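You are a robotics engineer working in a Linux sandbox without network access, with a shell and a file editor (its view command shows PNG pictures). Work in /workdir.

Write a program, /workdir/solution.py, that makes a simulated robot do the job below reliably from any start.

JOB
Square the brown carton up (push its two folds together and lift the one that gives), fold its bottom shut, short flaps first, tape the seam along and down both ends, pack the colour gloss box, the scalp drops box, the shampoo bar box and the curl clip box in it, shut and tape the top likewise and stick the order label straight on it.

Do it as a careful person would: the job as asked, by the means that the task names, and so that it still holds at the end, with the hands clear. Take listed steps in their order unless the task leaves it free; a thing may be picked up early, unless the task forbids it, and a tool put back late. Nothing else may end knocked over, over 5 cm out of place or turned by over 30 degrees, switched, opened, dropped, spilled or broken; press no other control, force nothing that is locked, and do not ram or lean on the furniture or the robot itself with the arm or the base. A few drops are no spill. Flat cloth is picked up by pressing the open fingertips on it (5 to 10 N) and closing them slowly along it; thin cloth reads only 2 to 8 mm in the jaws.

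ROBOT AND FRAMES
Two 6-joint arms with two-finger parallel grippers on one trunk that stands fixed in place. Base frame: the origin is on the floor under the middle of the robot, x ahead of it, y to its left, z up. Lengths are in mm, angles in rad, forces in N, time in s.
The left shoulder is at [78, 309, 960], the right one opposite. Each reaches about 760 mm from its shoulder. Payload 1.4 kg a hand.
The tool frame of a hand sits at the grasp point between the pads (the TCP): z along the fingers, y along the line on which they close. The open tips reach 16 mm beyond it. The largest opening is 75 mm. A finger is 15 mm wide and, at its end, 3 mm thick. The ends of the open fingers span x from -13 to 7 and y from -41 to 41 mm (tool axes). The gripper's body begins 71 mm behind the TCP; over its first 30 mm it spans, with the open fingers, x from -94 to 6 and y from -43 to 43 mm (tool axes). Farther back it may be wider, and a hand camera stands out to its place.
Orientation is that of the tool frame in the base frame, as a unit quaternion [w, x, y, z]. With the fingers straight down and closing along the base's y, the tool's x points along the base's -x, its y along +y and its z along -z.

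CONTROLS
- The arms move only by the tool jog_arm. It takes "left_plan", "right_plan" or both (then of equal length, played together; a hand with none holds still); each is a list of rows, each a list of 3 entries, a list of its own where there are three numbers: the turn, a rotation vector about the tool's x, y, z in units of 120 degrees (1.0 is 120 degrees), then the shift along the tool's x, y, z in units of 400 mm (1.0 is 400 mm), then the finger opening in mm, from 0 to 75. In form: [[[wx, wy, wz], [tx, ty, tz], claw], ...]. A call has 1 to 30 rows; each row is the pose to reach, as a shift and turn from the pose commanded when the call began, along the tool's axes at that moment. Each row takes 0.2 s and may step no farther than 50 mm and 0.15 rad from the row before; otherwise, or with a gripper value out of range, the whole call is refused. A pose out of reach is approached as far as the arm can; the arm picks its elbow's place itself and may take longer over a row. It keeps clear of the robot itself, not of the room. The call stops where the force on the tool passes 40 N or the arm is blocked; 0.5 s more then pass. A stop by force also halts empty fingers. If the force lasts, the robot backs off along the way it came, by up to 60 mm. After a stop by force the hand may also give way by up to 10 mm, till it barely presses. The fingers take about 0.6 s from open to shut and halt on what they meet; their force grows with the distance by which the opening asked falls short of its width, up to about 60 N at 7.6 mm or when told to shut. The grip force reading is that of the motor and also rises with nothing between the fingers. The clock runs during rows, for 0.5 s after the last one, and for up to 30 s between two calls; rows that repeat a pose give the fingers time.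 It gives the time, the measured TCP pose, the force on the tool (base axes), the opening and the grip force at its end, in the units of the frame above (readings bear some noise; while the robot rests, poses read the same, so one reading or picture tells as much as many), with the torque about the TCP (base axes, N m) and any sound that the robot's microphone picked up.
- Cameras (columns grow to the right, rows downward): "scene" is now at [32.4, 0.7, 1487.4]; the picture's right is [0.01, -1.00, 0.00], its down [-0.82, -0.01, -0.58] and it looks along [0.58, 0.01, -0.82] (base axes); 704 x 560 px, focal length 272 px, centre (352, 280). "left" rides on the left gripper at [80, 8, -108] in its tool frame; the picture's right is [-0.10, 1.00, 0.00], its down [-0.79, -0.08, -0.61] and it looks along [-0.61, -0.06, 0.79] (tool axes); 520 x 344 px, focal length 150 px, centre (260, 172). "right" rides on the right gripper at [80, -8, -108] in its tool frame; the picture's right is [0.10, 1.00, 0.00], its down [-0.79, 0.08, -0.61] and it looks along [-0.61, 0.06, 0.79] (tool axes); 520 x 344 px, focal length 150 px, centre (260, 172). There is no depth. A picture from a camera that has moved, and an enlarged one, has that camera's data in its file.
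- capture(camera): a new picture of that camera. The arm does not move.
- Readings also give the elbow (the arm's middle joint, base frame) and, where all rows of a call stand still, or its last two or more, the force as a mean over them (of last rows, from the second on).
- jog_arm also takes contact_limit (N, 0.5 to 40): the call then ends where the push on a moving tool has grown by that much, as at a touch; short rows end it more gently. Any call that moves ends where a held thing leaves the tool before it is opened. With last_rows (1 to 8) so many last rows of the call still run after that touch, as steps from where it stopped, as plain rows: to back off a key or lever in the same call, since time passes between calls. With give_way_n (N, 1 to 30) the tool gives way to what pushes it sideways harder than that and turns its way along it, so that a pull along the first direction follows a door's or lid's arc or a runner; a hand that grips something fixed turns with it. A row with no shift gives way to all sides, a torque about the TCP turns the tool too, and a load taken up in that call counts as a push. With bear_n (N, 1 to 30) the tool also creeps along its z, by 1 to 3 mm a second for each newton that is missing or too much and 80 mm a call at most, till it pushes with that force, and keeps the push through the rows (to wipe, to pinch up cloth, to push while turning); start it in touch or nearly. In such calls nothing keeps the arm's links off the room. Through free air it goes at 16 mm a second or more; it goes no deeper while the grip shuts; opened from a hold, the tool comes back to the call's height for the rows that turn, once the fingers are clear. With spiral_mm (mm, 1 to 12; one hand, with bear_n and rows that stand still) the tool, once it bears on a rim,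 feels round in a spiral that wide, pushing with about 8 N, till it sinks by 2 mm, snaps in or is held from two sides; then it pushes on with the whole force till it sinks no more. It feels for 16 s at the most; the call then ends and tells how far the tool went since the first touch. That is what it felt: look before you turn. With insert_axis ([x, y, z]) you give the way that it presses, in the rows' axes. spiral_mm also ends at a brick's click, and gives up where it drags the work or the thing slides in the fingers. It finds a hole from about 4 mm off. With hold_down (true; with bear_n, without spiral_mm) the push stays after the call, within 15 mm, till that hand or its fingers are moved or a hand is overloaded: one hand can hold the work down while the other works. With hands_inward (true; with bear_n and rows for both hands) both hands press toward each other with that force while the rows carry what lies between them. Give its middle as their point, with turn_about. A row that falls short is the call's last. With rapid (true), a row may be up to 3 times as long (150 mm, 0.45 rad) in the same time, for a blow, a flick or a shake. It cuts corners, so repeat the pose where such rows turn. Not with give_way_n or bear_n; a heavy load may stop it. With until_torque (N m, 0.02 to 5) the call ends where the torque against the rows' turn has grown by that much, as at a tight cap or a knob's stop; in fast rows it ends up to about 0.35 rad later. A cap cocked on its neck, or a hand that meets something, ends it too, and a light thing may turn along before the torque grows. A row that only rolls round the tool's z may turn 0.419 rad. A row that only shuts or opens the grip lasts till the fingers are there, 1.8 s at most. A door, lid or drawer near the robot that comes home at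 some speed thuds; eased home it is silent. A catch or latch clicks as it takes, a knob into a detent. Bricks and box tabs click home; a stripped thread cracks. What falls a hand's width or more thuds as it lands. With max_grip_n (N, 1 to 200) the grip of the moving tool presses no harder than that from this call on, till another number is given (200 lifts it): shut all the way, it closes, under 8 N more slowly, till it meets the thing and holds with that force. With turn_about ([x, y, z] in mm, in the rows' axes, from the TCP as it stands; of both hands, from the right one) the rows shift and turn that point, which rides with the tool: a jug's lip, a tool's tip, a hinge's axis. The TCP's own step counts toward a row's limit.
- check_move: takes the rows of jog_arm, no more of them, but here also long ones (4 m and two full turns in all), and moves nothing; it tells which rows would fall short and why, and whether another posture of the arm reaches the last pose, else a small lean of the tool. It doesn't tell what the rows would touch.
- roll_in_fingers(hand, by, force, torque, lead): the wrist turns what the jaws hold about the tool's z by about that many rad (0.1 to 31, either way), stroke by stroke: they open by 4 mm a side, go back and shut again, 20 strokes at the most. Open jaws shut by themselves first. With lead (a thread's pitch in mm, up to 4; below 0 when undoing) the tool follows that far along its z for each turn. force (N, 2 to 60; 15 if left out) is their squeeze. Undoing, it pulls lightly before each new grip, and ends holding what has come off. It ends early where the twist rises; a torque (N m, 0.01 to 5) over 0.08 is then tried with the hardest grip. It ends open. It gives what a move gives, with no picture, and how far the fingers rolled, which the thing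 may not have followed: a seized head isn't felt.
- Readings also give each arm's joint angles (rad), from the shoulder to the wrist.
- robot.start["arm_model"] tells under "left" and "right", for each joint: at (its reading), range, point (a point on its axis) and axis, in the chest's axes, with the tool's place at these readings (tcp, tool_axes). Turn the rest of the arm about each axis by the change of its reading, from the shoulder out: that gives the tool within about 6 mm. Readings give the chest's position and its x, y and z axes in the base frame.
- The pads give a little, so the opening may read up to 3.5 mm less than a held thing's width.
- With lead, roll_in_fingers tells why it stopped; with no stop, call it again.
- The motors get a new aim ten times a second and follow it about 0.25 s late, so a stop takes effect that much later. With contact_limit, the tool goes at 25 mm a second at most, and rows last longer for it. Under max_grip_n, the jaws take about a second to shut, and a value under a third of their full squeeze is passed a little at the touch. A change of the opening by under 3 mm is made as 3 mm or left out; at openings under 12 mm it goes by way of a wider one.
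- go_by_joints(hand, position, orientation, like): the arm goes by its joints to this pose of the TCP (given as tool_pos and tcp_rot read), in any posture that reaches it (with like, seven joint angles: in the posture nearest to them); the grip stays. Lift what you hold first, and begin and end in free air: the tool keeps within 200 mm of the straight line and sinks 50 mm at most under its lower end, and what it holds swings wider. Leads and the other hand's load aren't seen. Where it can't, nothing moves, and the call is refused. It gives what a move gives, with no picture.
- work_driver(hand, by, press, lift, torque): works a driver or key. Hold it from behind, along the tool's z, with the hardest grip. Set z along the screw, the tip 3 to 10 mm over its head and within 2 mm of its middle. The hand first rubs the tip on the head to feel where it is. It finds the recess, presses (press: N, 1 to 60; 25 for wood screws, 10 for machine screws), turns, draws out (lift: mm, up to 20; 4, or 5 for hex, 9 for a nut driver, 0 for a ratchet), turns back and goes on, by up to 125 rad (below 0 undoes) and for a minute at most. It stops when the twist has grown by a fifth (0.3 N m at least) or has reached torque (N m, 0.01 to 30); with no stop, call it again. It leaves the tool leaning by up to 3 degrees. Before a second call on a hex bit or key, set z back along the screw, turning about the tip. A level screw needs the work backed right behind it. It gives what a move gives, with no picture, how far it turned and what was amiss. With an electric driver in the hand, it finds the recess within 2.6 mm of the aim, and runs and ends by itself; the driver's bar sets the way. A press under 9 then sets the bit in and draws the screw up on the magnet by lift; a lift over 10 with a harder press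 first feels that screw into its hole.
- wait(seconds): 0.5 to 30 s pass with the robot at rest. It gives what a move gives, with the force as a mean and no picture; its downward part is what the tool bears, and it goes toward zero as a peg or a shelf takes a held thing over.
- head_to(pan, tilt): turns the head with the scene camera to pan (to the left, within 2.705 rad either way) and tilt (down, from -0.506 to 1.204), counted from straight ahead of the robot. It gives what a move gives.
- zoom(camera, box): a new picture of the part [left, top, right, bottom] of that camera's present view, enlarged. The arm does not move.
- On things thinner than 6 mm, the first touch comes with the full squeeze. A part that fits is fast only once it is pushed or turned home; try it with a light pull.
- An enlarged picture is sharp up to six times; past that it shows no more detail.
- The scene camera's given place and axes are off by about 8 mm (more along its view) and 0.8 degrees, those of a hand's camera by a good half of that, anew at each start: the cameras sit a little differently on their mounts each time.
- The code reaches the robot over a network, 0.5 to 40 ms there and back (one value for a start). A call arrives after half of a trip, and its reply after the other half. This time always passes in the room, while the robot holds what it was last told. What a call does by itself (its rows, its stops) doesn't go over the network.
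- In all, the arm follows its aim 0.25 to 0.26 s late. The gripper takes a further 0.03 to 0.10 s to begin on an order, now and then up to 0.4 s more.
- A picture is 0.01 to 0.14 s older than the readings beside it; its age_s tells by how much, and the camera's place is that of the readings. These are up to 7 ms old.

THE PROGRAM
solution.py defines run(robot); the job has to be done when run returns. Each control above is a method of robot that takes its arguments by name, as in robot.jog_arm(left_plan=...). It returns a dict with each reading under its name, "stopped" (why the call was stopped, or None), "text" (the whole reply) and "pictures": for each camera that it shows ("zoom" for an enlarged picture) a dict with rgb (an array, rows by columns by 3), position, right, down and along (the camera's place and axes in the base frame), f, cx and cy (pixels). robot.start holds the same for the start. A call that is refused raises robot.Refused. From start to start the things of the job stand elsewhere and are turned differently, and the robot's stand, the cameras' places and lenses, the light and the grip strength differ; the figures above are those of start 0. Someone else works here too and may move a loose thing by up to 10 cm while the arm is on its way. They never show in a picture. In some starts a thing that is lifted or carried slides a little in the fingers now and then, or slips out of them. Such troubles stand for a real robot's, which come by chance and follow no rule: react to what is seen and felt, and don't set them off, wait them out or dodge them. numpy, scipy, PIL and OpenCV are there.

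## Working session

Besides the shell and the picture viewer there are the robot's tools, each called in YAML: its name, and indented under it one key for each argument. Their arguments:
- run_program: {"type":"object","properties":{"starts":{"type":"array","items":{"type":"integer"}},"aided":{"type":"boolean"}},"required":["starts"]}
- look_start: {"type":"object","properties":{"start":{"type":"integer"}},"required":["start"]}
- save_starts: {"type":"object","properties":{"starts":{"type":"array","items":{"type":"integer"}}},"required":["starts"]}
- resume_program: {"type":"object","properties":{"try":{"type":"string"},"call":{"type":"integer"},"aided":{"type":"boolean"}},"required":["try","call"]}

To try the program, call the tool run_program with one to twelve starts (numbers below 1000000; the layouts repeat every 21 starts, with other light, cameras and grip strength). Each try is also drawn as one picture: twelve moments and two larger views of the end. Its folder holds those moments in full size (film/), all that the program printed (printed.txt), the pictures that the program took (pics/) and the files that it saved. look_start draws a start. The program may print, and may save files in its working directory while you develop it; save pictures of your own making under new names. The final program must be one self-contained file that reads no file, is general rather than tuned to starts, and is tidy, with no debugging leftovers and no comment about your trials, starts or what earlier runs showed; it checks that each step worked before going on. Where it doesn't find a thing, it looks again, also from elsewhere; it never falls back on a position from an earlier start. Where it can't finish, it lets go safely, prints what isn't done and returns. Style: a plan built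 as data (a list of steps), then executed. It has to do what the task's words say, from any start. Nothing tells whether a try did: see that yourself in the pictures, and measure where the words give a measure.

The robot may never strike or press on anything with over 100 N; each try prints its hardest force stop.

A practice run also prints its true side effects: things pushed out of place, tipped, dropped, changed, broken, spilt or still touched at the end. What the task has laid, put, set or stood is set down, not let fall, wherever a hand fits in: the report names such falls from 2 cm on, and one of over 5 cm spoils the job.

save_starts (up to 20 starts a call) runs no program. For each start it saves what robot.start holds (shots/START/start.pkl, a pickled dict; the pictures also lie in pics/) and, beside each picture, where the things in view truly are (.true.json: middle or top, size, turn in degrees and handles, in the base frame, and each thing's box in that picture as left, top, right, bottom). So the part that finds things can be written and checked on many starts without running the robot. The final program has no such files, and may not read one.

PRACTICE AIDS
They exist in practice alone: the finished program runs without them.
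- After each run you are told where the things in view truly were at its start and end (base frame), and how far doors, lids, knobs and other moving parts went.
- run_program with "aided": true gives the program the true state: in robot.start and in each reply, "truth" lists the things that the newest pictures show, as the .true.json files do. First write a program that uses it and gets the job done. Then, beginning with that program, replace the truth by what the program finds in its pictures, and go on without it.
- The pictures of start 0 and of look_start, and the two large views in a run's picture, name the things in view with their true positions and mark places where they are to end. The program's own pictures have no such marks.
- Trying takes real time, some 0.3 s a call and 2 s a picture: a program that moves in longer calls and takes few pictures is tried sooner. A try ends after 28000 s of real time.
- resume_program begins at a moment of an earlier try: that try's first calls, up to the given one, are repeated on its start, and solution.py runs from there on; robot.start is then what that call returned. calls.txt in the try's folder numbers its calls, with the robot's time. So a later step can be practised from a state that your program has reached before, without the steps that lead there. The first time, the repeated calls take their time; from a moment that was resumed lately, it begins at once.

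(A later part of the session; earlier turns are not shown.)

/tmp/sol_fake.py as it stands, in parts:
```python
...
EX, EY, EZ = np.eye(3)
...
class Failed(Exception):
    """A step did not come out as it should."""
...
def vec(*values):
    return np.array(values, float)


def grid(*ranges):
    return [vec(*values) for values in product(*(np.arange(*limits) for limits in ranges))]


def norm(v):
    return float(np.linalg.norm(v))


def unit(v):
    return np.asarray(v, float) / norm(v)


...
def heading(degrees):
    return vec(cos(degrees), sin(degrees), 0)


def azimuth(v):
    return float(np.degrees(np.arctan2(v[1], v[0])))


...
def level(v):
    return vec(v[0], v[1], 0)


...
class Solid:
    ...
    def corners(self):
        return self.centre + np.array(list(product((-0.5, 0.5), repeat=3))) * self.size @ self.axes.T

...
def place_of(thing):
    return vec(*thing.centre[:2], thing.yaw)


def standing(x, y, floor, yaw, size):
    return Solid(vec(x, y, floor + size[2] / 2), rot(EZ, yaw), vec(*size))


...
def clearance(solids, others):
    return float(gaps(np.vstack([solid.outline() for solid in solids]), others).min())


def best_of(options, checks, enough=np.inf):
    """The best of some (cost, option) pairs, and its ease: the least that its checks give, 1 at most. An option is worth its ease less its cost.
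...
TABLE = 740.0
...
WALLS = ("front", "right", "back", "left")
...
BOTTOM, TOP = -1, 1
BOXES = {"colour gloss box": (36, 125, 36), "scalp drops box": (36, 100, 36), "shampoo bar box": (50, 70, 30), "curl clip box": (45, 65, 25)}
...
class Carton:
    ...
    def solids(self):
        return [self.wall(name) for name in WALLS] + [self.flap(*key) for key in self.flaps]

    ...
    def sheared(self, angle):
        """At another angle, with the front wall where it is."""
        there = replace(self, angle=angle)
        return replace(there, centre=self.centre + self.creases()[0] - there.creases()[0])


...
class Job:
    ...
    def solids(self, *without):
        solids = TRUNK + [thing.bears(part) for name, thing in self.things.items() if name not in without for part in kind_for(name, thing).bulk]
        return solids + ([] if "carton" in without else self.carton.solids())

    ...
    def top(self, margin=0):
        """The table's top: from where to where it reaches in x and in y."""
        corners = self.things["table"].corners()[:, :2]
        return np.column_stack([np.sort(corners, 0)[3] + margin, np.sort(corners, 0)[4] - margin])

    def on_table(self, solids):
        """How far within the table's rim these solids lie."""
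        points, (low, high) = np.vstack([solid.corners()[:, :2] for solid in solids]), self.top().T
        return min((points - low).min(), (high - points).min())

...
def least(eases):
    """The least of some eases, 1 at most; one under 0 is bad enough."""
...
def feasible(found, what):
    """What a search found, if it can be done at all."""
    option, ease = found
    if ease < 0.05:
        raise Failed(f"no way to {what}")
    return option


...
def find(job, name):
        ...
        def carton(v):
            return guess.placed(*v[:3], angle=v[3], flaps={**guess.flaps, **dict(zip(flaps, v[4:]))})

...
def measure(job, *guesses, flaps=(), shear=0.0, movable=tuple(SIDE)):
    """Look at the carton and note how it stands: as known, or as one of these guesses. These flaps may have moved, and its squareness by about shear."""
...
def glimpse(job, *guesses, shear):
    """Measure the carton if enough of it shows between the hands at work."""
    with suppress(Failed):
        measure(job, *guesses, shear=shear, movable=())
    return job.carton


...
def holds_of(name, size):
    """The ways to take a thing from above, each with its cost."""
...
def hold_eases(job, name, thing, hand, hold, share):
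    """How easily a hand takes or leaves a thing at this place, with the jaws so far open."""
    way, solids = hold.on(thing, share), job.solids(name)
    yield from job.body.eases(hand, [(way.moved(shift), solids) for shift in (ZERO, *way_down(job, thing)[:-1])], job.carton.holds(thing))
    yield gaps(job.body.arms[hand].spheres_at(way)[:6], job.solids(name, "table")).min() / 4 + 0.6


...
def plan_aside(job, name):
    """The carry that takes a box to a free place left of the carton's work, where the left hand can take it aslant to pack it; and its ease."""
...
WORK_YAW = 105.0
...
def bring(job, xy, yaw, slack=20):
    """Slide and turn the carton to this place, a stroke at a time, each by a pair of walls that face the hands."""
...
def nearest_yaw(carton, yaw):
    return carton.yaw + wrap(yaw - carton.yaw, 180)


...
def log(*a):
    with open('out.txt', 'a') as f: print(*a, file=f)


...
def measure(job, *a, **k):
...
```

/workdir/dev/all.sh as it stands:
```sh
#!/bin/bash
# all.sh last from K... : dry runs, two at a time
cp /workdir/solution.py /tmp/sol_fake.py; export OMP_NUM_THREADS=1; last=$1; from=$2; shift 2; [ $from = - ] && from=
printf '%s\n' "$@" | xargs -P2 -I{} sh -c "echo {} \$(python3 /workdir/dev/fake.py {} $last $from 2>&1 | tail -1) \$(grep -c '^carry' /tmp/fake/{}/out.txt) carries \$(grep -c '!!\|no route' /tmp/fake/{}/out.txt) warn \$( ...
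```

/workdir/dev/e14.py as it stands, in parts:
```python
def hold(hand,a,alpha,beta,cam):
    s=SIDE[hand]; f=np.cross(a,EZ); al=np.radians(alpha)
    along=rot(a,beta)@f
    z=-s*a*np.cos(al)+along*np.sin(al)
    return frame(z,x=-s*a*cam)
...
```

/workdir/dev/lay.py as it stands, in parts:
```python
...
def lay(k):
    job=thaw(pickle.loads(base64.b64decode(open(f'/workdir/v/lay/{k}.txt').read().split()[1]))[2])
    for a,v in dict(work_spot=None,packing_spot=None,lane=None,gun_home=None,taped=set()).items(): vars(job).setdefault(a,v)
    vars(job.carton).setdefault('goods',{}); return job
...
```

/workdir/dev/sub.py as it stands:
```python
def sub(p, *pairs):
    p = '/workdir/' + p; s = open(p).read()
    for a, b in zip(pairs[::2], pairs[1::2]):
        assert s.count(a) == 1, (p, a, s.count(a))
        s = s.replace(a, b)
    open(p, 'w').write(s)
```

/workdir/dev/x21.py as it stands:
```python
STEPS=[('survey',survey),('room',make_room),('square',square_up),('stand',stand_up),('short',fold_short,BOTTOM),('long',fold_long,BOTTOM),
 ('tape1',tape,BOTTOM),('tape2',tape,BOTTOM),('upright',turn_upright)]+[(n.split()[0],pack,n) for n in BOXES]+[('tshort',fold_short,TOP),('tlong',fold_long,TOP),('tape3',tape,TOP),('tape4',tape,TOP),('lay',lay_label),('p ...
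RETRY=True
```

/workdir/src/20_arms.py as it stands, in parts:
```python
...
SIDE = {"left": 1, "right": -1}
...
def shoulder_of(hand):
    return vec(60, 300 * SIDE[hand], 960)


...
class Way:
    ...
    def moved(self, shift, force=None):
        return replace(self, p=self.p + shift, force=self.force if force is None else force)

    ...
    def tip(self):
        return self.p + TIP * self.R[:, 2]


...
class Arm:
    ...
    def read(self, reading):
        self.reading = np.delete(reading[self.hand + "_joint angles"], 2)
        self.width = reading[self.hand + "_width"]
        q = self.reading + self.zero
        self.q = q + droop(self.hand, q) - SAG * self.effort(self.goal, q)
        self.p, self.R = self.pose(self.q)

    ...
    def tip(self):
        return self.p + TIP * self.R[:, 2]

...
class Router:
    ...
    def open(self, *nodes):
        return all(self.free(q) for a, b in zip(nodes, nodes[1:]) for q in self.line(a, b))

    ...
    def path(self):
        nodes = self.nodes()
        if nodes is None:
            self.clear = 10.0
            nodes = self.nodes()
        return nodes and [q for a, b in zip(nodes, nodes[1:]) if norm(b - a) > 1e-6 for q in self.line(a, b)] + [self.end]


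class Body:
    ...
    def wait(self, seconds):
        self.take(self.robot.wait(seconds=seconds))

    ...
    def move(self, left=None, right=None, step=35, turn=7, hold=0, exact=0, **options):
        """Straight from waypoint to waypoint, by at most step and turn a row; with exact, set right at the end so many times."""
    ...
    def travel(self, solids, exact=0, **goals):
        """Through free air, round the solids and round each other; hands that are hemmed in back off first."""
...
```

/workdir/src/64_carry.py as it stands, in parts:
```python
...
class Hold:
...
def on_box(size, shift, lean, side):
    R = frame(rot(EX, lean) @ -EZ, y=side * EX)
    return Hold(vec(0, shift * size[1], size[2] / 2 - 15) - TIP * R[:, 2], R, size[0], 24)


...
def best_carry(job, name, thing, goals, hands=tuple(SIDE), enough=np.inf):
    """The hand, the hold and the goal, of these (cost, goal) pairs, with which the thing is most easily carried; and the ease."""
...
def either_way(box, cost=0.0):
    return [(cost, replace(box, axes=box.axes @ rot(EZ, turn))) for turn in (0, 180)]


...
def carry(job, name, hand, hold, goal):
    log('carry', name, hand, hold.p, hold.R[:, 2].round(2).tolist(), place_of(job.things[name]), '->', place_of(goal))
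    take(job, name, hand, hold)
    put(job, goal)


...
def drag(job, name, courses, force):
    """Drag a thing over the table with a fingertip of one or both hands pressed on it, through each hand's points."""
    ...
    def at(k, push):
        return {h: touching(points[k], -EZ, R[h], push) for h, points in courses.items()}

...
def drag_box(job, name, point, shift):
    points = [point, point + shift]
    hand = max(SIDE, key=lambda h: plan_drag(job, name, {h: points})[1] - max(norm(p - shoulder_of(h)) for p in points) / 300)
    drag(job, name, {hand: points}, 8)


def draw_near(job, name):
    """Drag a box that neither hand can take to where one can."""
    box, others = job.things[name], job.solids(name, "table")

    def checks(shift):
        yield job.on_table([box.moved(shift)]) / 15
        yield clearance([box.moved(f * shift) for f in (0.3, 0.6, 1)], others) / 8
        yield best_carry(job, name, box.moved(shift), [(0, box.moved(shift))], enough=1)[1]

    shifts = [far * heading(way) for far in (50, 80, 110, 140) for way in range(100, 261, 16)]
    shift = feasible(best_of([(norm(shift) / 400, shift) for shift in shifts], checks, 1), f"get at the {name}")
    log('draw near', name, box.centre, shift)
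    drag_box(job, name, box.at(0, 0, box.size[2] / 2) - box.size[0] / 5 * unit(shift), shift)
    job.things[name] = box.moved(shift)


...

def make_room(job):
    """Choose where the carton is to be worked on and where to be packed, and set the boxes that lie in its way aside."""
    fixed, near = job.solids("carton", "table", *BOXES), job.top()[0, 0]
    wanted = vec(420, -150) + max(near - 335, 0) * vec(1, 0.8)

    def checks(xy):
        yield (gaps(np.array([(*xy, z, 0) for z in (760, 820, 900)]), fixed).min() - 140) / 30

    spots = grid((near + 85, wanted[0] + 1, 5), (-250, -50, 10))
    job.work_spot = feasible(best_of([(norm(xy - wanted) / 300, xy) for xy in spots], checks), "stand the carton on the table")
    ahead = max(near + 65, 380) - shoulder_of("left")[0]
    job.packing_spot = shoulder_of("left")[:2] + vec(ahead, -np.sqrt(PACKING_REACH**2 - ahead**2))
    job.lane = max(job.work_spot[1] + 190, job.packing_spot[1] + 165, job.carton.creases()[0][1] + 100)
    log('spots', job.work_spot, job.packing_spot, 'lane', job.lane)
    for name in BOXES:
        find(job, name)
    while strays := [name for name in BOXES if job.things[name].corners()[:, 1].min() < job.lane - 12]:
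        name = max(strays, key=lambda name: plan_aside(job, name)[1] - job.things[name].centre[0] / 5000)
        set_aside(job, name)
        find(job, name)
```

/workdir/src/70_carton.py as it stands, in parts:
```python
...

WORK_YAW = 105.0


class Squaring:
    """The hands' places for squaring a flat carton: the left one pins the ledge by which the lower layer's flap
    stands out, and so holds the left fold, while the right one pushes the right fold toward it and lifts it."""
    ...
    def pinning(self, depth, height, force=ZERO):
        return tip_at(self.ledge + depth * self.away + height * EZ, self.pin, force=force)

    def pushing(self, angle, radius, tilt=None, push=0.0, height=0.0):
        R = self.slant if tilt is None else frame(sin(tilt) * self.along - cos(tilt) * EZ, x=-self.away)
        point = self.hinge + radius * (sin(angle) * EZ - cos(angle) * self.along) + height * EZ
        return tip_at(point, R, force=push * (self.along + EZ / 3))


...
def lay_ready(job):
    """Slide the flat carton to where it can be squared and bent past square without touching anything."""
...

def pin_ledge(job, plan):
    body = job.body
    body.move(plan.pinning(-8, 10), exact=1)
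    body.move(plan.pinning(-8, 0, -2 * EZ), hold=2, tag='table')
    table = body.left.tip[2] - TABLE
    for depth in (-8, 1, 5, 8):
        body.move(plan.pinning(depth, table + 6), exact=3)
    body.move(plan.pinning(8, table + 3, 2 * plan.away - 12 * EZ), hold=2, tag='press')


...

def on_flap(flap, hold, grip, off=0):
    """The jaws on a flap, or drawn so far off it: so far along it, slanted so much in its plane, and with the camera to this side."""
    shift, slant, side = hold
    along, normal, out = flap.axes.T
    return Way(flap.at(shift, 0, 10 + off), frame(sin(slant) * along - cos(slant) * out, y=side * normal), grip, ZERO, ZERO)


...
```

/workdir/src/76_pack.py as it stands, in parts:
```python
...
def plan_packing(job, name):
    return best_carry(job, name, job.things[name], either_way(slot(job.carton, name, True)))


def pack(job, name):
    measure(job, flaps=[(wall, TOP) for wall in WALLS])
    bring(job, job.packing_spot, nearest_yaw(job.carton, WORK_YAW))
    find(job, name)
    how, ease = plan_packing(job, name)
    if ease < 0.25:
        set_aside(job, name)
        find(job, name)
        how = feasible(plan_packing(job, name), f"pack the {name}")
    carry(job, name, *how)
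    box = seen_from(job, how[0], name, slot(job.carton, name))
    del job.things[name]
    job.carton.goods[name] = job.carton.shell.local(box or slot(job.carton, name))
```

```bash
cd /workdir && cat > /tmp/dbg.py <<'E'
exec(open('/workdir/dev/lay.py').read().split("if __name__")[0])
job=lay(6); job.lane=83.3; M.log=lambda *a:None
job.things['colour gloss box']=standing(430.8,253.3,TABLE,82.8,BOXES['colour gloss box'])
job.things['shampoo bar box']=standing(580.8,278.3,TABLE,-112.4,BOXES['shampoo bar box'])
name='curl clip box'
bc=M.best_carry
def spy(job,name,box,goals,**k):
    print(len(goals),[(round(c,2),place_of(g).round().tolist()) for c,g in goals[::2]])
    picks=sorted([(round(least(hold_eases(job,name,box,h,hold,1)),2),h,(box.axes@hold.R)[:,2].round(2).tolist(),(box.axes@hold.R)[:,0].round(2).tolist()) for h in SIDE for c,hold in holds_of(name,box.size)],reverse=True)
    print(picks[:12:2])
    return bc(job,name,box,goals,**k)
M.best_carry=spy
t=time.time(); print(plan_aside(job,name)[1],time.time()-t)
job.things[name]=job.things[name].moved(vec(-20,100,0)); print(plan_aside(job,name)[1])
E
python3 /tmp/dbg.py
```

```text
112 [(np.float64(1.43), [481.0, 128.0, -132.0]), (np.float64(1.8), [481.0, 128.0, -112.0]), (np.float64(1.57), [481.0, 128.0, -92.0]), (np.float64(1.88), [481.0, 153.0, -129.0]), (np.float64(1.58), [481.0, 153.0, -109.0]), (np.float64(1.64), [481.0, 153.0, -89.0]), (np.float64(1.67), [481.0, 178.0, -86.0]), (np.float64(1.5), [506.0, 128.0, -131.0]), (np.float64(1.84), [506.0, 128.0, -111.0]), (np.float64(1.95), [506.0, 128.0, -91.0]), (np.float64(1.87), [506.0, 153.0, -128.0]), (np.float64(1.75), [506.0, 153.0, -108.0]), (np.float64(1.9), [506.0, 153.0, -88.0]), (np.float64(1.84), [506.0, 178.0, -85.0]), (np.float64(1.59), [531.0, 128.0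, -130.0]), (np.float64(1.36), [531.0, 128.0, -110.0]), (np.float64(1.99), [531.0, 128.0, -90.0]), (np.float64(1.9), [531.0, 153.0, -127.0]), (np.float64(1.26), [531.0, 153.0, -107.0]), (np.float64(1.89), [531.0, 153.0, -87.0]), (np.float64(1.84), [531.0, 178.0, -124.0]), (np.float64(1.76), [531.0, 178.0, -84.0]), (np.float64(1.74), [556.0, 128.0, -129.0]), (np.float64(0.53), [556.0, 128.0, -109.0]), (np.float64(1.29), [556.0, 128.0, -89.0]), (np.float64(2.01), [556.0, 153.0, -126.0]), (np.float64(0.65), [556.0, 153.0, -106.0]), (np.float64(1.12), [556.0, 153.0, -86.0]), (np.float64(1.94), [556.0, 178.0, -124.0]), (np.float64(1.32), [556.0, 178.0, -104.0]), (np.float64(0.93), [556.0, 178.0, -84.0]), (np.float64(1.64), [556.0, 203.0, -121.0]), (np.float64(1.85), [581.0, 128.0, -128.0]), (np.float64(0.58), [581.0, 128.0, -108.0]), (np.float64(0.68), [581.0, 128.0, -88.0]), (np.float64(2.08), [581.0, 153.0, -126.0]), (np.float64(0.8), [581.0, 153.0, -106.0]), (np.float64(0.65), [581.0, 153.0, -86.0]), (np.float64(2.01), [581.0, 178.0, -123.0]), (np.float64(1.46), [581.0, 178.0, -103.0]), (np.float64(0.57), [581.0, 178.0, -83.0]), (np.float64(1.65), [606.0, 128.0, -127.0]), (np.float64(0.63), [606.0, 128.0, -107.0]), (np.float64(0.72), [606.0, 128.0, -87.0]), (np.float64(1.96), [606.0, 153.0, -125.0]), (np.float64(0.92), [606.0, 153.0, -105.0]), (np.float64(0.71), [606.0, 153.0, -85.0]), (np.float64(2.05), [606.0, 178.0, -123.0]), (np.float64(1.6), [606.0, 178.0, -103.0]), (np.float64(0.65), [606.0, 178.0, -83.0]), (np.float64(1.09), [631.0, 153.0, -124.0]), (np.float64(0.88), [631.0, 153.0, -104.0]), (np.float64(0.75), [631.0, 153.0, -84.0]), (np.float64(1.39), [631.0, 178.0, -122.0]), (np.float64(1.56), [631.0, 178.0, -102.0]), (np.float64(0.74), [631.0, 178.0, -82.0])]
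[(1.0, 'right', [0.32, 0.43, -0.85], [-0.5, -0.68, -0.53]), (1.0, 'right', [0.32, 0.43, -0.85], [-0.5, -0.68, -0.53]), (1.0, 'right', [0.32, 0.43, -0.85], [-0.5, -0.68, -0.53]), (1.0, 'right', [0.2, 0.28, -0.94], [-0.56, -0.76, -0.34]), (1.0, 'right', [0.2, 0.28, -0.94], [-0.56, -0.76, -0.34]), (np.float64(0.51), 'right', [0.42, 0.57, -0.71], [-0.42, -0.57, -0.71])]
-0.0332903618451913 2.6602234840393066
112 [(np.float64(1.43), [481.0, 128.0, -132.0]), (np.float64(1.8), [481.0, 128.0, -112.0]), (np.float64(1.57), [481.0, 128.0, -92.0]), (np.float64(1.88), [481.0, 153.0, -129.0]), (np.float64(1.58), [481.0, 153.0, -109.0]), (np.float64(1.64), [481.0, 153.0, -89.0]), (np.float64(1.67), [481.0, 178.0, -86.0]), (np.float64(1.5), [506.0, 128.0, -131.0]), (np.float64(1.84), [506.0, 128.0, -111.0]), (np.float64(1.95), [506.0, 128.0, -91.0]), (np.float64(1.87), [506.0, 153.0, -128.0]), (np.float64(1.75), [506.0, 153.0, -108.0]), (np.float64(1.9), [506.0, 153.0, -88.0]), (np.float64(1.84), [506.0, 178.0, -85.0]), (np.float64(1.59), [531.0, 128.0, -130.0]), (np.float64(1.36), [531.0, 128.0, -110.0]), (np.float64(1.99), [531.0, 128.0, -90.0]), (np.float64(1.9), [531.0, 153.0, -127.0]), (np.float64(1.26), [531.0, 153.0, -107.0]), (np.float64(1.89), [531.0, 153.0, -87.0]), (np.float64(1.84), [531.0, 178.0, -124.0]), (np.float64(1.76), [531.0, 178.0, -84.0]), (np.float64(1.74), [556.0, 128.0, -129.0]), (np.float64(0.53), [556.0, 128.0, -109.0]), (np.float64(1.29), [556.0, 128.0, -89.0]), (np.float64(2.01), [556.0, 153.0, -126.0]), (np.float64(0.65), [556.0, 153.0, -106.0]), (np.float64(1.12), [556.0, 153.0, -86.0]), (np.float64(1.94), [556.0, 178.0, -124.0]), (np.float64(1.32), [556.0, 178.0, -104.0]), (np.float64(0.93), [556.0, 178.0, -84.0]), (np.float64(1.64), [556.0, 203.0, -121.0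]), (np.float64(1.85), [581.0, 128.0, -128.0]), (np.float64(0.58), [581.0, 128.0, -108.0]), (np.float64(0.68), [581.0, 128.0, -88.0]), (np.float64(2.08), [581.0, 153.0, -126.0]), (np.float64(0.8), [581.0, 153.0, -106.0]), (np.float64(0.65), [581.0, 153.0, -86.0]), (np.float64(2.01), [581.0, 178.0, -123.0]), (np.float64(1.46), [581.0, 178.0, -103.0]), (np.float64(0.57), [581.0, 178.0, -83.0]), (np.float64(1.65), [606.0, 128.0, -127.0]), (np.float64(0.63), [606.0, 128.0, -107.0]), (np.float64(0.72), [606.0, 128.0, -87.0]), (np.float64(1.96), [606.0, 153.0, -125.0]), (np.float64(0.92), [606.0, 153.0, -105.0]), (np.float64(0.71), [606.0, 153.0, -85.0]), (np.float64(2.05), [606.0, 178.0, -123.0]), (np.float64(1.6), [606.0, 178.0, -103.0]), (np.float64(0.65), [606.0, 178.0, -83.0]), (np.float64(1.09), [631.0, 153.0, -124.0]), (np.float64(0.88), [631.0, 153.0, -104.0]), (np.float64(0.75), [631.0, 153.0, -84.0]), (np.float64(1.39), [631.0, 178.0, -122.0]), (np.float64(1.56), [631.0, 178.0, -102.0]), (np.float64(0.74), [631.0, 178.0, -82.0])]
[(1.0, 'right', [0.32, 0.43, -0.85], [-0.5, -0.68, -0.53]), (1.0, 'right', [0.32, 0.43, -0.85], [-0.5, -0.68, -0.53]), (1.0, 'right', [0.32, 0.43, -0.85], [-0.5, -0.68, -0.53]), (np.float64(0.84), 'right', [0.42, 0.57, -0.71], [-0.42, -0.57, -0.71]), (np.float64(0.84), 'right', [0.42, 0.57, -0.71], [-0.42, -0.57, -0.71]), (0.77, 'right', [0.2, 0.28, -0.94], [-0.56, -0.76, -0.34])]
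0.29009692122618846
```

```bash
cd /workdir && python3 - <<'E'
import sys; sys.path.insert(0,'dev')
from sub import sub
s=open('src/64_carry.py').read()
a=s.index('def draw_near'); b=s.index('def make_room')
s=s[:a]+'''def draw_near(job, name, goals):
    """Drag a box to where a hand can carry it on to one of these goals, or at least toward the robot."""
    box, others = job.things[name], job.solids(name, "table")

    def checks(shift):
        yield job.on_table([box.moved(shift)]) / 15
        yield clearance([box.moved(f * shift) for f in (0.3, 0.6, 1)], others) / 8
        yield max(best_carry(job, name, box.moved(shift), goals, enough=0.6)[1], -shift[0] / 500)

    shifts = [far * heading(way) for far in (60, 100, 140) for way in range(100, 261, 20)]
    shift = feasible(best_of([(norm(shift) / 600, shift) for shift in shifts], checks, 0.6), f"get at the {name}")
    log('draw near', name, box.centre, shift)
    drag_box(job, name, box.at(0, 0, box.size[2] / 2) - box.size[0] / 5 * unit(shift), shift)
    job.things[name] = box.moved(shift)


def handy_places(job, name, lane):
    """Free places for a box left of this line, each with its cost: the least where the left hand can take it aslant to pack it."""
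    (near, _), (_, left) = job.top()
    size, others, goals = job.things[name].size, job.solids(name, "table"), []
    for x, y, turn in grid((near + 40, 640, 25), (lane + 20, min(left - 20, lane + 400), 25), (-20, 21, 20)):
        out = vec(x, y, 0) - level(shoulder_of("left"))
        spot = standing(x, y, TABLE, azimuth(out) - 90 + turn, size)
        if job.on_table([spot]) > 10 and spot.corners()[:, 1].min() > lane and (room := clearance([spot], others)) > 26:
            cost = max(abs(norm(out) - 420) - 70, 0) / 300 + abs(turn) / 200 + min(room, 80) / 600 + (left - y) / 1500
            goals += either_way(spot, cost + 1 - least(hold_eases(job, name, spot, "left", on_box(size, 0.15, 45, -1), 1)))
    return goals


def plan_aside(job, name):
    return best_carry(job, name, job.things[name], handy_places(job, name, job.lane), enough=0.9)


def set_aside(job, name):
    """One move of a box toward a place left of the carton's work: a carry there, a carry to where the left hand can take it on, or a drag."""
    how, ease = plan_aside(job, name)
    if ease < 0.25:
        halfway = [(cost, goal) for cost, goal in handy_places(job, name, job.lane - 250) if cost < 1.2 and goal.centre[1] < job.lane + 40]
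        how, ease = best_carry(job, name, job.things[name], halfway, enough=0.9)
    if ease < 0.25:
        draw_near(job, name, halfway)
    else:
        carry(job, name, *how)
    find(job, name)


'''+s[b:]
open('src/64_carry.py','w').write(s)
sub('src/64_carry.py','''    while strays := [name for name in BOXES if job.things[name].corners()[:, 1].min() < job.lane - 12]:
        name = max(strays, key=lambda name: plan_aside(job, name)[1] - job.things[name].centre[0] / 5000)
        set_aside(job, name)
        find(job, name)
''','''    for _ in range(12):
        strays = [name for name in BOXES if job.things[name].corners()[:, 1].min() < job.lane - 12]
        if not strays:
            return
        set_aside(job, max(strays, key=lambda name: plan_aside(job, name)[1] - job.things[name].centre[0] / 5000))
    raise Failed("the boxes do not get out of the way")
''')
sub('src/76_pack.py','''    measure(job, flaps=[(wall, TOP) for wall in WALLS])
    bring(job, job.packing_spot, nearest_yaw(job.carton, WORK_YAW))
    find(job, name)
    how, ease = plan_packing(job, name)
    if ease < 0.25:
        set_aside(job, name)
        find(job, name)
        how = feasible(plan_packing(job, name), f"pack the {name}")
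    carry(job, name, *how)
''','''    bring(job, job.packing_spot, nearest_yaw(measure(job), WORK_YAW))
    find(job, name)
    for _ in range(3):
        if plan_packing(job, name)[1] > 0.25:
            break
        set_aside(job, name)
    how = feasible(plan_packing(job, name), f"pack the {name}")
    carry(job, name, *how)
''')
E
dev/mk.sh dev/x21.py; time dev/all.sh room - 6 0; for k in 6 0; do grep "^spots\|^draw\|^carry" /tmp/fake/$k/out.txt; done; cat /tmp/pin.py
```

```text
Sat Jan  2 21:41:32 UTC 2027
0 3 carries 0 warn == room done #66 t=123.2 cpu=14.3
6 4 carries 0 warn == room done #72 t=135.8 cpu=22.0
spots [ 425.8 -150. ] [405.8 -81.7] lane 83.34434386822062
carry colour gloss box left [ 0.  0. 19.] [0.0, 0.0, -1.0] [455.9 105.  -13.1] -> [430.8 253.3  82.8]
carry shampoo bar box left [ 0.  -8.5 13.6] [0.0, 0.53, -0.85] [556.8  92.  -43.9] -> [ 580.8  278.3 -112.4]
carry curl clip box right [ 0.  -5.5 12.5] [0.0, 0.34, -0.94] [540.8 -61.9 -36.5] -> [ 405.8   28.3 -128.2]
carry curl clip box left [ 0.  -5.5 12.5] [0.0, 0.34, -0.94] [ 405.8   28.3 -128.2] -> [ 555.8  128.3 -109.1]
spots [ 480.1 -100. ] [460.1 -24.2] lane 140.76499303981035
carry shampoo bar box left [ 0.   2.8 15.8] [0.0, -0.17, -0.98] [472.3  15.2   4.1] -> [535.1 285.8  88.3]
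carry scalp drops box left [  0.  -26.3  14.3] [0.0, 0.71, -0.71] [603.   58.1 -59.9] -> [560.1 185.8 -82.9]
draw near curl clip box [646.  -85.4 752.5] [-70.  121.2   0. ]
carry curl clip box left [ 0.  28.  11.1] [0.0, -0.53, -0.85] [576.   35.9   6. ] -> [635.1 285.8  68.6]
import re,glob,sys
for f in sorted(glob.glob('/workdir/runs/0[789]*_start*/out.txt')):
    if f[14:17]<(sys.argv[1] if len(sys.argv)>1 else '080'): continue
    L=open(f).read().split('\n')
    for i,l in enumerate(L):
        if l.strip().startswith('table #'):
            g=lambda l,k:[float(x) for x in re.search(k+r'=\[([^\]]*)\]',l).group(1).split()]
            t=g(l,'tip'); out=f"{f[14:-8]} table z={t[2]-740:.1f} "
            for m in L[i+1:i+14]:
                s=m.strip()
                if s.startswith('table #'): break
                if s.startswith('press #'): out+=f"press dz={g(m,'tip')[2]-t[2]:.1f} e={g(m,' e')[:2]} "
                if s.startswith('touch #'): out+=f"touch e={g(m,' e')} "
                if s.startswith('lift #'): out+=f"lift ey={g(m,' e')[1]} "
                if s.startswith('TRUE'): out+=re.search(r'ang=\S+',m).group(0)+' '+re.search(r'up=\[[^\]]*\]',m).group(0).replace('  ',' ')+' '
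                if s.startswith(('MISHAP','==')): out+=s[:12]; break
            print(out)
real	0m22.656s
user	0m37.081s
sys	0m0.073s
```

```bash
cd /workdir && python3 /tmp/pin.py 084 | sed 's/_start/ /; s/  */ /g'
```

```text
086 13 table z=2.4 press dz=3.6 e=[-0.5, -1.2] touch e=[-0.5, -9.5, 5.9] lift ey=-6.3 ang=19.9 up=[-2.3 0.8] MISHAP squar
086 13 table z=2.5 press dz=2.7 e=[-0.8, -0.8] touch e=[-0.4, -8.8, 5.4] lift ey=-5.5 ang=23.0 up=[-0.6 0.1] ang=91.1 up=[ 0.1 -0. ] == square do
086 2 table z=4.3 press dz=4.2 e=[-0.8, -0.7] touch e=[2.6, -8.2, 3.4] lift ey=-2.6 ang=23.3 up=[-1. -0.1] ang=90.7 up=[-0. 0.] == square do
086 6 table z=3.7 press dz=5.0 e=[0.9, -1.9] touch e=[1.3, -8.4, 7.3] lift ey=-8.8 ang=16.3 up=[-3.6 0.8] MISHAP squar
086 8 table z=5.8 press dz=3.4 e=[-0.9, -0.9] touch e=[1.1, -9.3, 4.2] lift ey=-5.7 ang=21.1 up=[-2.6 0.2] MISHAP squar
087 1 table z=3.8 press dz=4.4 e=[0.9, -1.8] touch e=[-1.6, -9.7, 3.5] lift ey=-5.4 ang=20.6 up=[-2.2 0.6] ang=91.1 up=[ 0.1 -0. ] == square do
087 13 table z=3.6 press dz=3.5 e=[-1.3, -1.5] touch e=[0.8, -9.4, 5.4] lift ey=-9.0 ang=21.3 up=[-0.9 0.2] ang=90.7 up=[0.1 0.1] == square do
087 2 table z=5.7 press dz=4.5 e=[-0.2, -1.9] touch e=[-0.9, -9.1, 8.0] lift ey=7.7 ang=2.0 up=[0. 0.1] MISHAP squar
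087 2 table z=5.6 press dz=4.4 e=[1.0, -0.1] touch e=[1.6, -9.5, 7.9] lift ey=-6.8 ang=21.1 up=[-0.7 0.2] ang=91.0 up=[0.1 0. ] == square do
087 6 table z=4.8 press dz=4.0 e=[-0.5, -2.0] touch e=[-0.4, -7.7, 7.0] lift ey=-6.1 ang=20.9 up=[-1.4 0.4] ang=91.1 up=[0.1 0. ] == square do
087 8 table z=6.3 press dz=4.4 e=[-0.3, -1.7] touch e=[0.9, -9.0, 4.2] lift ey=-6.0 ang=20.1 up=[-3. 0.2] ang=91.1 up=[-0. 0.] == square do
089 22 table z=5.7 press dz=2.0 e=[-2.0, -0.2] touch e=[5.3, 1.1, 5.8] lift ey=10.6 ang=2.0 up=[0. 0.1] MISHAP squar
089 22 table z=5.4 press dz=1.1 e=[-4.0, 1.0] touch e=[5.0, -0.9, 5.8] lift ey=12.8 ang=2.0 up=[0. 0.1] MISHAP squar
089 23 table z=4.0 press dz=9.3 e=[3.2, -5.1] touch e=[-0.4, -9.9, 4.7] lift ey=-13.5 ang=2.0 up=[-21.9 5.4] ang=2.0 up=[0. 0.1] MISHAP squar
089 23 table z=4.7 press dz=4.7 e=[1.6, 0.5] touch e=[2.0, -7.6, 3.3] lift ey=-4.9 ang=20.7 up=[-2.9 -0.2] ang=90.7 up=[0.1 0. ] == square do
089 24 table z=8.1 press dz=10.0 e=[-1.1, -6.6] touch e=[1.6, -10.6, 8.5] lift ey=-15.1 ang=2.0 up=[-19.6 3.6] MISHAP squar
089 24 table z=7.7 press dz=0.2 e=[-2.9, 2.1] touch e=[3.5, 3.7, 7.2] lift ey=12.9 ang=2.0 up=[0. 0.1] MISHAP squar
089 24 table z=7.3 press dz=2.1 e=[-0.7, -1.7] touch e=[1.8, -11.5, 7.4] lift ey=-8.1 ang=20.6 up=[-3.1 0.8] ang=91.1 up=[0.1 0. ] == square do
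089 25 table z=4.7 press dz=1.2 e=[-2.2, 4.0] touch e=[3.1, 1.7, 6.0] lift ey=13.4 ang=2.0 up=[0. 0.1] MISHAP squar
089 25 table z=5.2 press dz=3.0 e=[0.3, -2.6] touch e=[-0.4, -9.9, 5.8] lift ey=-8.6 ang=21.9 up=[-0. 0.] ang=91.1 up=[0.1 0. ] == square do
089 26 table z=7.4 press dz=4.7 e=[-1.9, -2.9] touch e=[1.8, -6.7, 5.8] lift ey=-5.6 ang=19.3 up=[-3.3 0.8] ang=90.9 up=[0. 0.1] == square do
089 27 table z=4.1 press dz=4.6 e=[0.9, -2.6] touch e=[0.5, -8.6, 7.7] lift ey=-8.5 ang=17.7 up=[-3.7 1.2] ang=90.9 up=[0.1 0.1] == square do
089 29 table z=6.1 press dz=3.1 e=[-1.3, -1.4] touch e=[3.6, -9.6, 4.3] lift ey=-7.8 ang=20.9 up=[-1.8 0.2] ang=91.1 up=[-0. 0.1] == square do
089 30 table z=6.5 press dz=5.5 e=[1.0, -3.0] touch e=[0.2, -7.9, 4.7] lift ey=-7.3 ang=19.8 up=[-2.9 0.9] ang=91.0 up=[0.1 0. ] == square do
089 31 table z=4.4 press dz=4.9 e=[1.1, 1.0] touch e=[-1.1, -10.8, 6.0] lift ey=-11.3 ang=19.6 up=[-3.6 0.9] ang=91.2 up=[ 0. -0.] == square do
```

```bash
cd /workdir && python3 - <<'E'
import sys; sys.path.insert(0,'dev')
from sub import sub
s=open('src/70_carton.py').read()
a=s.index('def pin_ledge'); b=s.index('def on_flap(flap')
s=s[:a]+'''def pin_ledge(job, plan, height):
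    """Feel for the table, go at this height above it up to the upper layer's edge and press down; gives how high the fingertip then rests."""
    body = job.body
    body.move(plan.pinning(-8, 15), step=8, exact=1)
    body.move(plan.pinning(-8, 0, -2 * EZ), step=2, hold=2, tag='table')
    table = body.left.tip[2] - TABLE
    for depth in (-8, -3, 1, 5, 8):
        body.move(plan.pinning(depth, table + height), exact=3)
    body.move(plan.pinning(8, table + 3, 2 * plan.away - 12 * EZ), hold=2, tag='press')
    return body.left.tip[2] - TABLE - table


def lift_fold(job, plan, first):
    """Push the right fold toward the pinned one and lift it, from this point of its arc on; whether it gives."""
    body, start = job.body, job.carton
    if first == 0:
        body.move(right=plan.pushing(0, 166, 25, height=15), step=8, exact=1)
        body.move(right=plan.pushing(0, 166, 25, height=-6), step=3, hold=2)
    body.move(right=plan.pushing(*ARC[first]), step=4, hold=2, tag='touch')
    if first == 0 and (body.right.goal.p - body.right.p) @ plan.along < 3:
        return False
    if first < 3:
        body.move(right=[plan.pushing(*point) for point in ARC[first + 1:4]], step=3, turn=2, hold=1, tag='lift')
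        job.carton = start.sheared(22)
        if glimpse(job, start, shear=6).angle < 10:
            job.carton = start
            return False
    body.move(right=[plan.pushing(*point) for point in ARC[max(first, 4):]], step=8, turn=3)
    return True


def square_up(job):
    """Open the carton and bend it past square, so that its creases spring back to square. The ledge is narrow, and may take some tries."""
    body, height = job.body, 6.0
    for _ in range(6):
        if measure(job, *(job.carton.sheared(angle) for angle in (2, 20, 40, 60, 80, 95)), shear=8).angle < 12:
            lay_ready(job)
        start = job.carton
        if start.angle > 80:
            return
        plan = Squaring(start)
        first = max((k for k, point in enumerate(ARC) if point[0] < start.angle - 12), default=0)
        angle, _, tilt = ARC[first][:3]
        ready = plan.pushing(angle, 166 + 14 * (first > 0), tilt, height=35 * (first < 2))
        job.travel(left=plan.pinning(-12, 35), right=ready)
        rest = pin_ledge(job, plan, height)
        if 1.5 < rest < 7.5 and lift_fold(job, plan, first):
            body.move(right=[plan.pushing(120, 112), plan.pushing(137, 110)], step=8, hold=2, tag='over')
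            job.carton, ready = start.sheared(88), plan.pushing(60, 150)
            body.wait(7)
            body.move(right=[plan.pushing(angle, 110) for angle in (120, 100, 80, 60)], step=12)
        else:
            log('MISS', round(rest, 1), height)
            height += 0.8 * np.sign(4 - rest)
        body.move([plan.pinning(8, 18), plan.pinning(-35, 30)], ready, step=10)
    raise Failed("the carton does not open")


'''+s[b:]
s=s.replace('''WORK_YAW = 105.0
''','''WORK_YAW = 105.0
# The right fingertip's way: its angle and radius about the lower layer's right crease, the hand's tilt, its push and its height.
ARC = [(0, 142, 25, 2, -6), (6, 141, 25, 3), (13, 141, 32, 3), (21, 141, 45, 3),
       (30, 135, None, 3), (42, 125, None, 3), (60, 120, None, 1), (80, 120, None, 1), (100, 120, None, 1)]
''')
open('src/70_carton.py','w').write(s)
E
grep -n "lying_guesses" src/*.py; cat src/78_label.py
```

```text
# ---------------------------------------------------------------- labelling

PINCH = vec(-42, 23, 0)
PITCHES = (0, 10, 20, 30)


def label_holds():
    """The ways to take the label by its faces, at a corner that stands off the feeder."""
    axes = [(side, frame(heading(-side * slant), y=up * EZ)) for side, slant, up in product((1, -1), (0, 15, 30, 45, 60), (1, -1))]
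    return [Hold(PINCH * (1, side, 1) - R @ vec(-3, 0, TIP), R, 0, 28) for side, R in axes]


def pitched(label, pitch):
    """The label as it would point if it did not bend, with the held end pitched down so much."""
    axes = label.axes @ rot(EY, pitch)
    return Solid(label.at(PINCH[0], 0, 0) - PINCH[0] * axes[:, 0], axes, label.size)


def label_places(carton, hold):
    """The label along the seam on either long flap, with the held corner at the carton's edge."""
    ways = unit(level(carton.along)) * [[1], [-1]]
    return [Solid(on_seam(carton, 0, 0.5) + 36 * np.sign(hold.p[1]) * np.cross(EZ, x), frame(EZ, x=x), vec(*KINDS[LABEL].size)) for x in ways]


def laying(hold, place, pitch):
    """The waypoints that bring the label down to this place, backward, so that its drooping end trails."""
    way = hold.on(pitched(place, pitch), 0)
    return [way.moved(ahead * place.axes[:, 0] + above * EZ) for ahead, above in ((15 + pitch, 65 + pitch), (5 + pitch / 2, 30 + pitch / 2), (0, 6))]


def best_laying(job, hand, hold, carton):
    """The label's place on this carton and its pitch with which this hold lays it most easily; and the ease."""
    solids = job.solids("carton", LABEL) + carton.solids()
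    return best_of([(pitch / 150, (place, pitch)) for place in label_places(carton, hold) for pitch in PITCHES],
                   lambda option: job.body.eases(hand, [(way.moved(2 * EZ), solids) for way in laying(hold, *option)], True))


def plan_labelling(job):
    """The hand, its hold and pitch at the feeder, and where the carton is to stand; and the ease."""
    label, start, around = job.things[LABEL], job.carton, job.solids("carton", LABEL)
    stands = [(0, start)] + [(0.05 + abs(twist) / 400, start.placed(*job.work_spot, start.yaw + twist)) for twist in (20, 40, 60)]

    def checks(option):
        hand, hold, pitch, there = option
        pick = hold.on(pitched(label, pitch))
        yield from job.body.eases(hand, [(way, around + there.solids()) for way in (pick, pick.moved(-45 * unit(level(pick.R[:, 2]))))], True)
        yield best_laying(job, hand, hold, there)[1]

    return best_of([(cost + pitch / 150, (hand, hold, pitch, there)) for hand, hold, pitch, (cost, there) in product(SIDE, label_holds(), PITCHES, stands)], checks)


def take_label(job):
    body, label = job.body, find(job, LABEL)
    hand, hold, pitch, there = feasible(plan_labelling(job), "take the label")
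    log('LABEL', hand, np.sign(hold.p[1]), 'slant', round(azimuth(hold.R[:,2])), 'cam', round(azimuth(hold.R[:,0])), 'pitch', pitch)
    bring(job, there.centre[:2], there.yaw, 30)
    pick = hold.on(pitched(label, pitch))
    job.travel(exact=1, **{hand: pick.moved(-45 * unit(level(pick.R[:, 2])))})
    body.move(**{hand: pick}, step=10, exact=2, tag='round')
    body.move(**{hand: Way(grip=0.0)}, hold=6, tag='shut')
    body.move(**{hand: [Way(pick.p + label.axes @ shift) for shift in (vec(-20, 0, 30), vec(-50, 0, 110))]}, step=6, tag='peel')
    job.held = Held(LABEL, hand, hold, label, Solid(pick.p, pick.R, ZERO).local(pitched(label, pitch)))
    body.arms[hand].load = load_of(LABEL, job.held.seat)
    del job.things[LABEL]


def check_feeder(job):
    label = job.held.origin
    if KINDS[LABEL].confirm(place_of(label), [job.eyes.look("scene", label.centre, 300)], job.screens(LABEL)) is not None:
        job.body.arms[job.held.hand].load, job.held, job.things[LABEL] = Load(), None, label
        raise Failed("the label is still on the feeder")


def label_on_carton(job, near, sure):
    """The label as the head sees it on the carton near this place; None if it is not there."""
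    kind = replace(KINDS[LABEL], foot=near.centre[2], sure=sure)
    found = kind.confirm(place_of(near), [job.eyes.look("scene", near.centre, 300)], [])
    log('   label', near.centre, round(near.yaw, 1), found, truth_of(job, LABEL), truth_of(job, 'brown carton'))
    return None if found is None else kind.at(*found)


def plan_pressing(job, hand, points):
    """The tool axes with which a hand presses on these points, clear of the other hand; and the ease."""
    other, solids = job.body.arms[OTHER[hand]], job.solids()

    def stations(h, R):
        return [(touching(point, -EZ, R), solids) if h == hand else (other.goal, TRUNK) for point in points[:4:3] + points[-4::3]]

    R, ease = job.aim(stations, {hand: downward(48), other.hand: [other.goal.R]})
    return R.get(hand), ease


def press_on(job, hand, points):
    """Press on one point after the other, and stay on the last."""
    R = feasible(plan_pressing(job, hand, points), "press the label down")
    job.travel(**{hand: touching(points[0], -EZ, R, -35)})
    job.body.move(**{hand: touching(points[0], -EZ, R, -8)}, exact=2, tag='near')
    job.body.move(**{hand: [touching(point, -EZ, R, push) for point in points for push in (-8, 0, 9, 9, 9, 0, -8)][:-2]}, hold=2, tag='pressed')


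def lay_label(job):
    """Lay the label on the carton, set it straight by sight, and let go while the other hand tacks it down."""
    measure(job)
    if not job.held:
        take_label(job)
    body, hand, hold = job.body, job.held.hand, job.held.hold
    arm, (goal, pitch) = body.arms[hand], feasible(best_laying(job, hand, hold, job.carton), "lay the label")
    log('   lay pitch', pitch)
    job.travel(exact=1, **{hand: laying(hold, goal, pitch)[0]})
    check_feeder(job)
    body.move(**{hand: laying(hold, goal, pitch)[1:]}, step=5, exact=2, tag='laid')
    aim, arm.load = goal, Load()
    for _ in range(3):
        seen = label_on_carton(job, goal.moved(2 * EZ), 0.6)
        if seen is None or abs(goal.local(seen).centre[1]) < 4 and abs(goal.local(seen).yaw) < 2:
            break
        aim = aim.moved(-goal.local(seen).centre[1] * goal.axes[:, 1], -goal.local(seen).yaw)
        body.move(**{hand: laying(hold, aim, pitch)[-1]}, step=3, turn=2, exact=2)
    press_on(job, OTHER[hand], [goal.at(36, 0, 0)])
    body.move(**{hand: Way(arm.goal.p + 4 * EZ, grip=12.0)}, hold=3)
    body.move(**{hand: arm.goal.moved(45 * (EZ / 4 - arm.goal.R[:, 2]))}, step=5, tag='out')
    job.held, job.things[LABEL] = None, goal
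    body.move(**{OTHER[hand]: body.arms[OTHER[hand]].goal.moved(35 * EZ, ZERO)}, step=12)


def press_label(job):
    """Press the label down all over, from the tacked end on."""
    job.park()
    carton, label = measure(job), label_on_carton(job, job.things[LABEL], 0.7)
    if label is None:
        raise Failed("the label is not on the carton")
    points = [label.at(along, (-1)**k * aside, 0) for k, along in enumerate(range(48, -49, -16)) for aside in (-27, -9, 9, 27)]
    hand = max(SIDE, key=lambda hand: plan_pressing(job, hand, points)[1])
    press_on(job, hand, points)
    job.body.move(**{hand: job.body.arms[hand].goal.moved(35 * EZ, ZERO)}, step=12)
    job.park()
    carton, label = measure(job), label_on_carton(job, label, 0.7)
    if label is None or abs(wrap(label.yaw - carton.yaw, 180)) > 6:
        raise Failed("the label is not straight on the carton")
```

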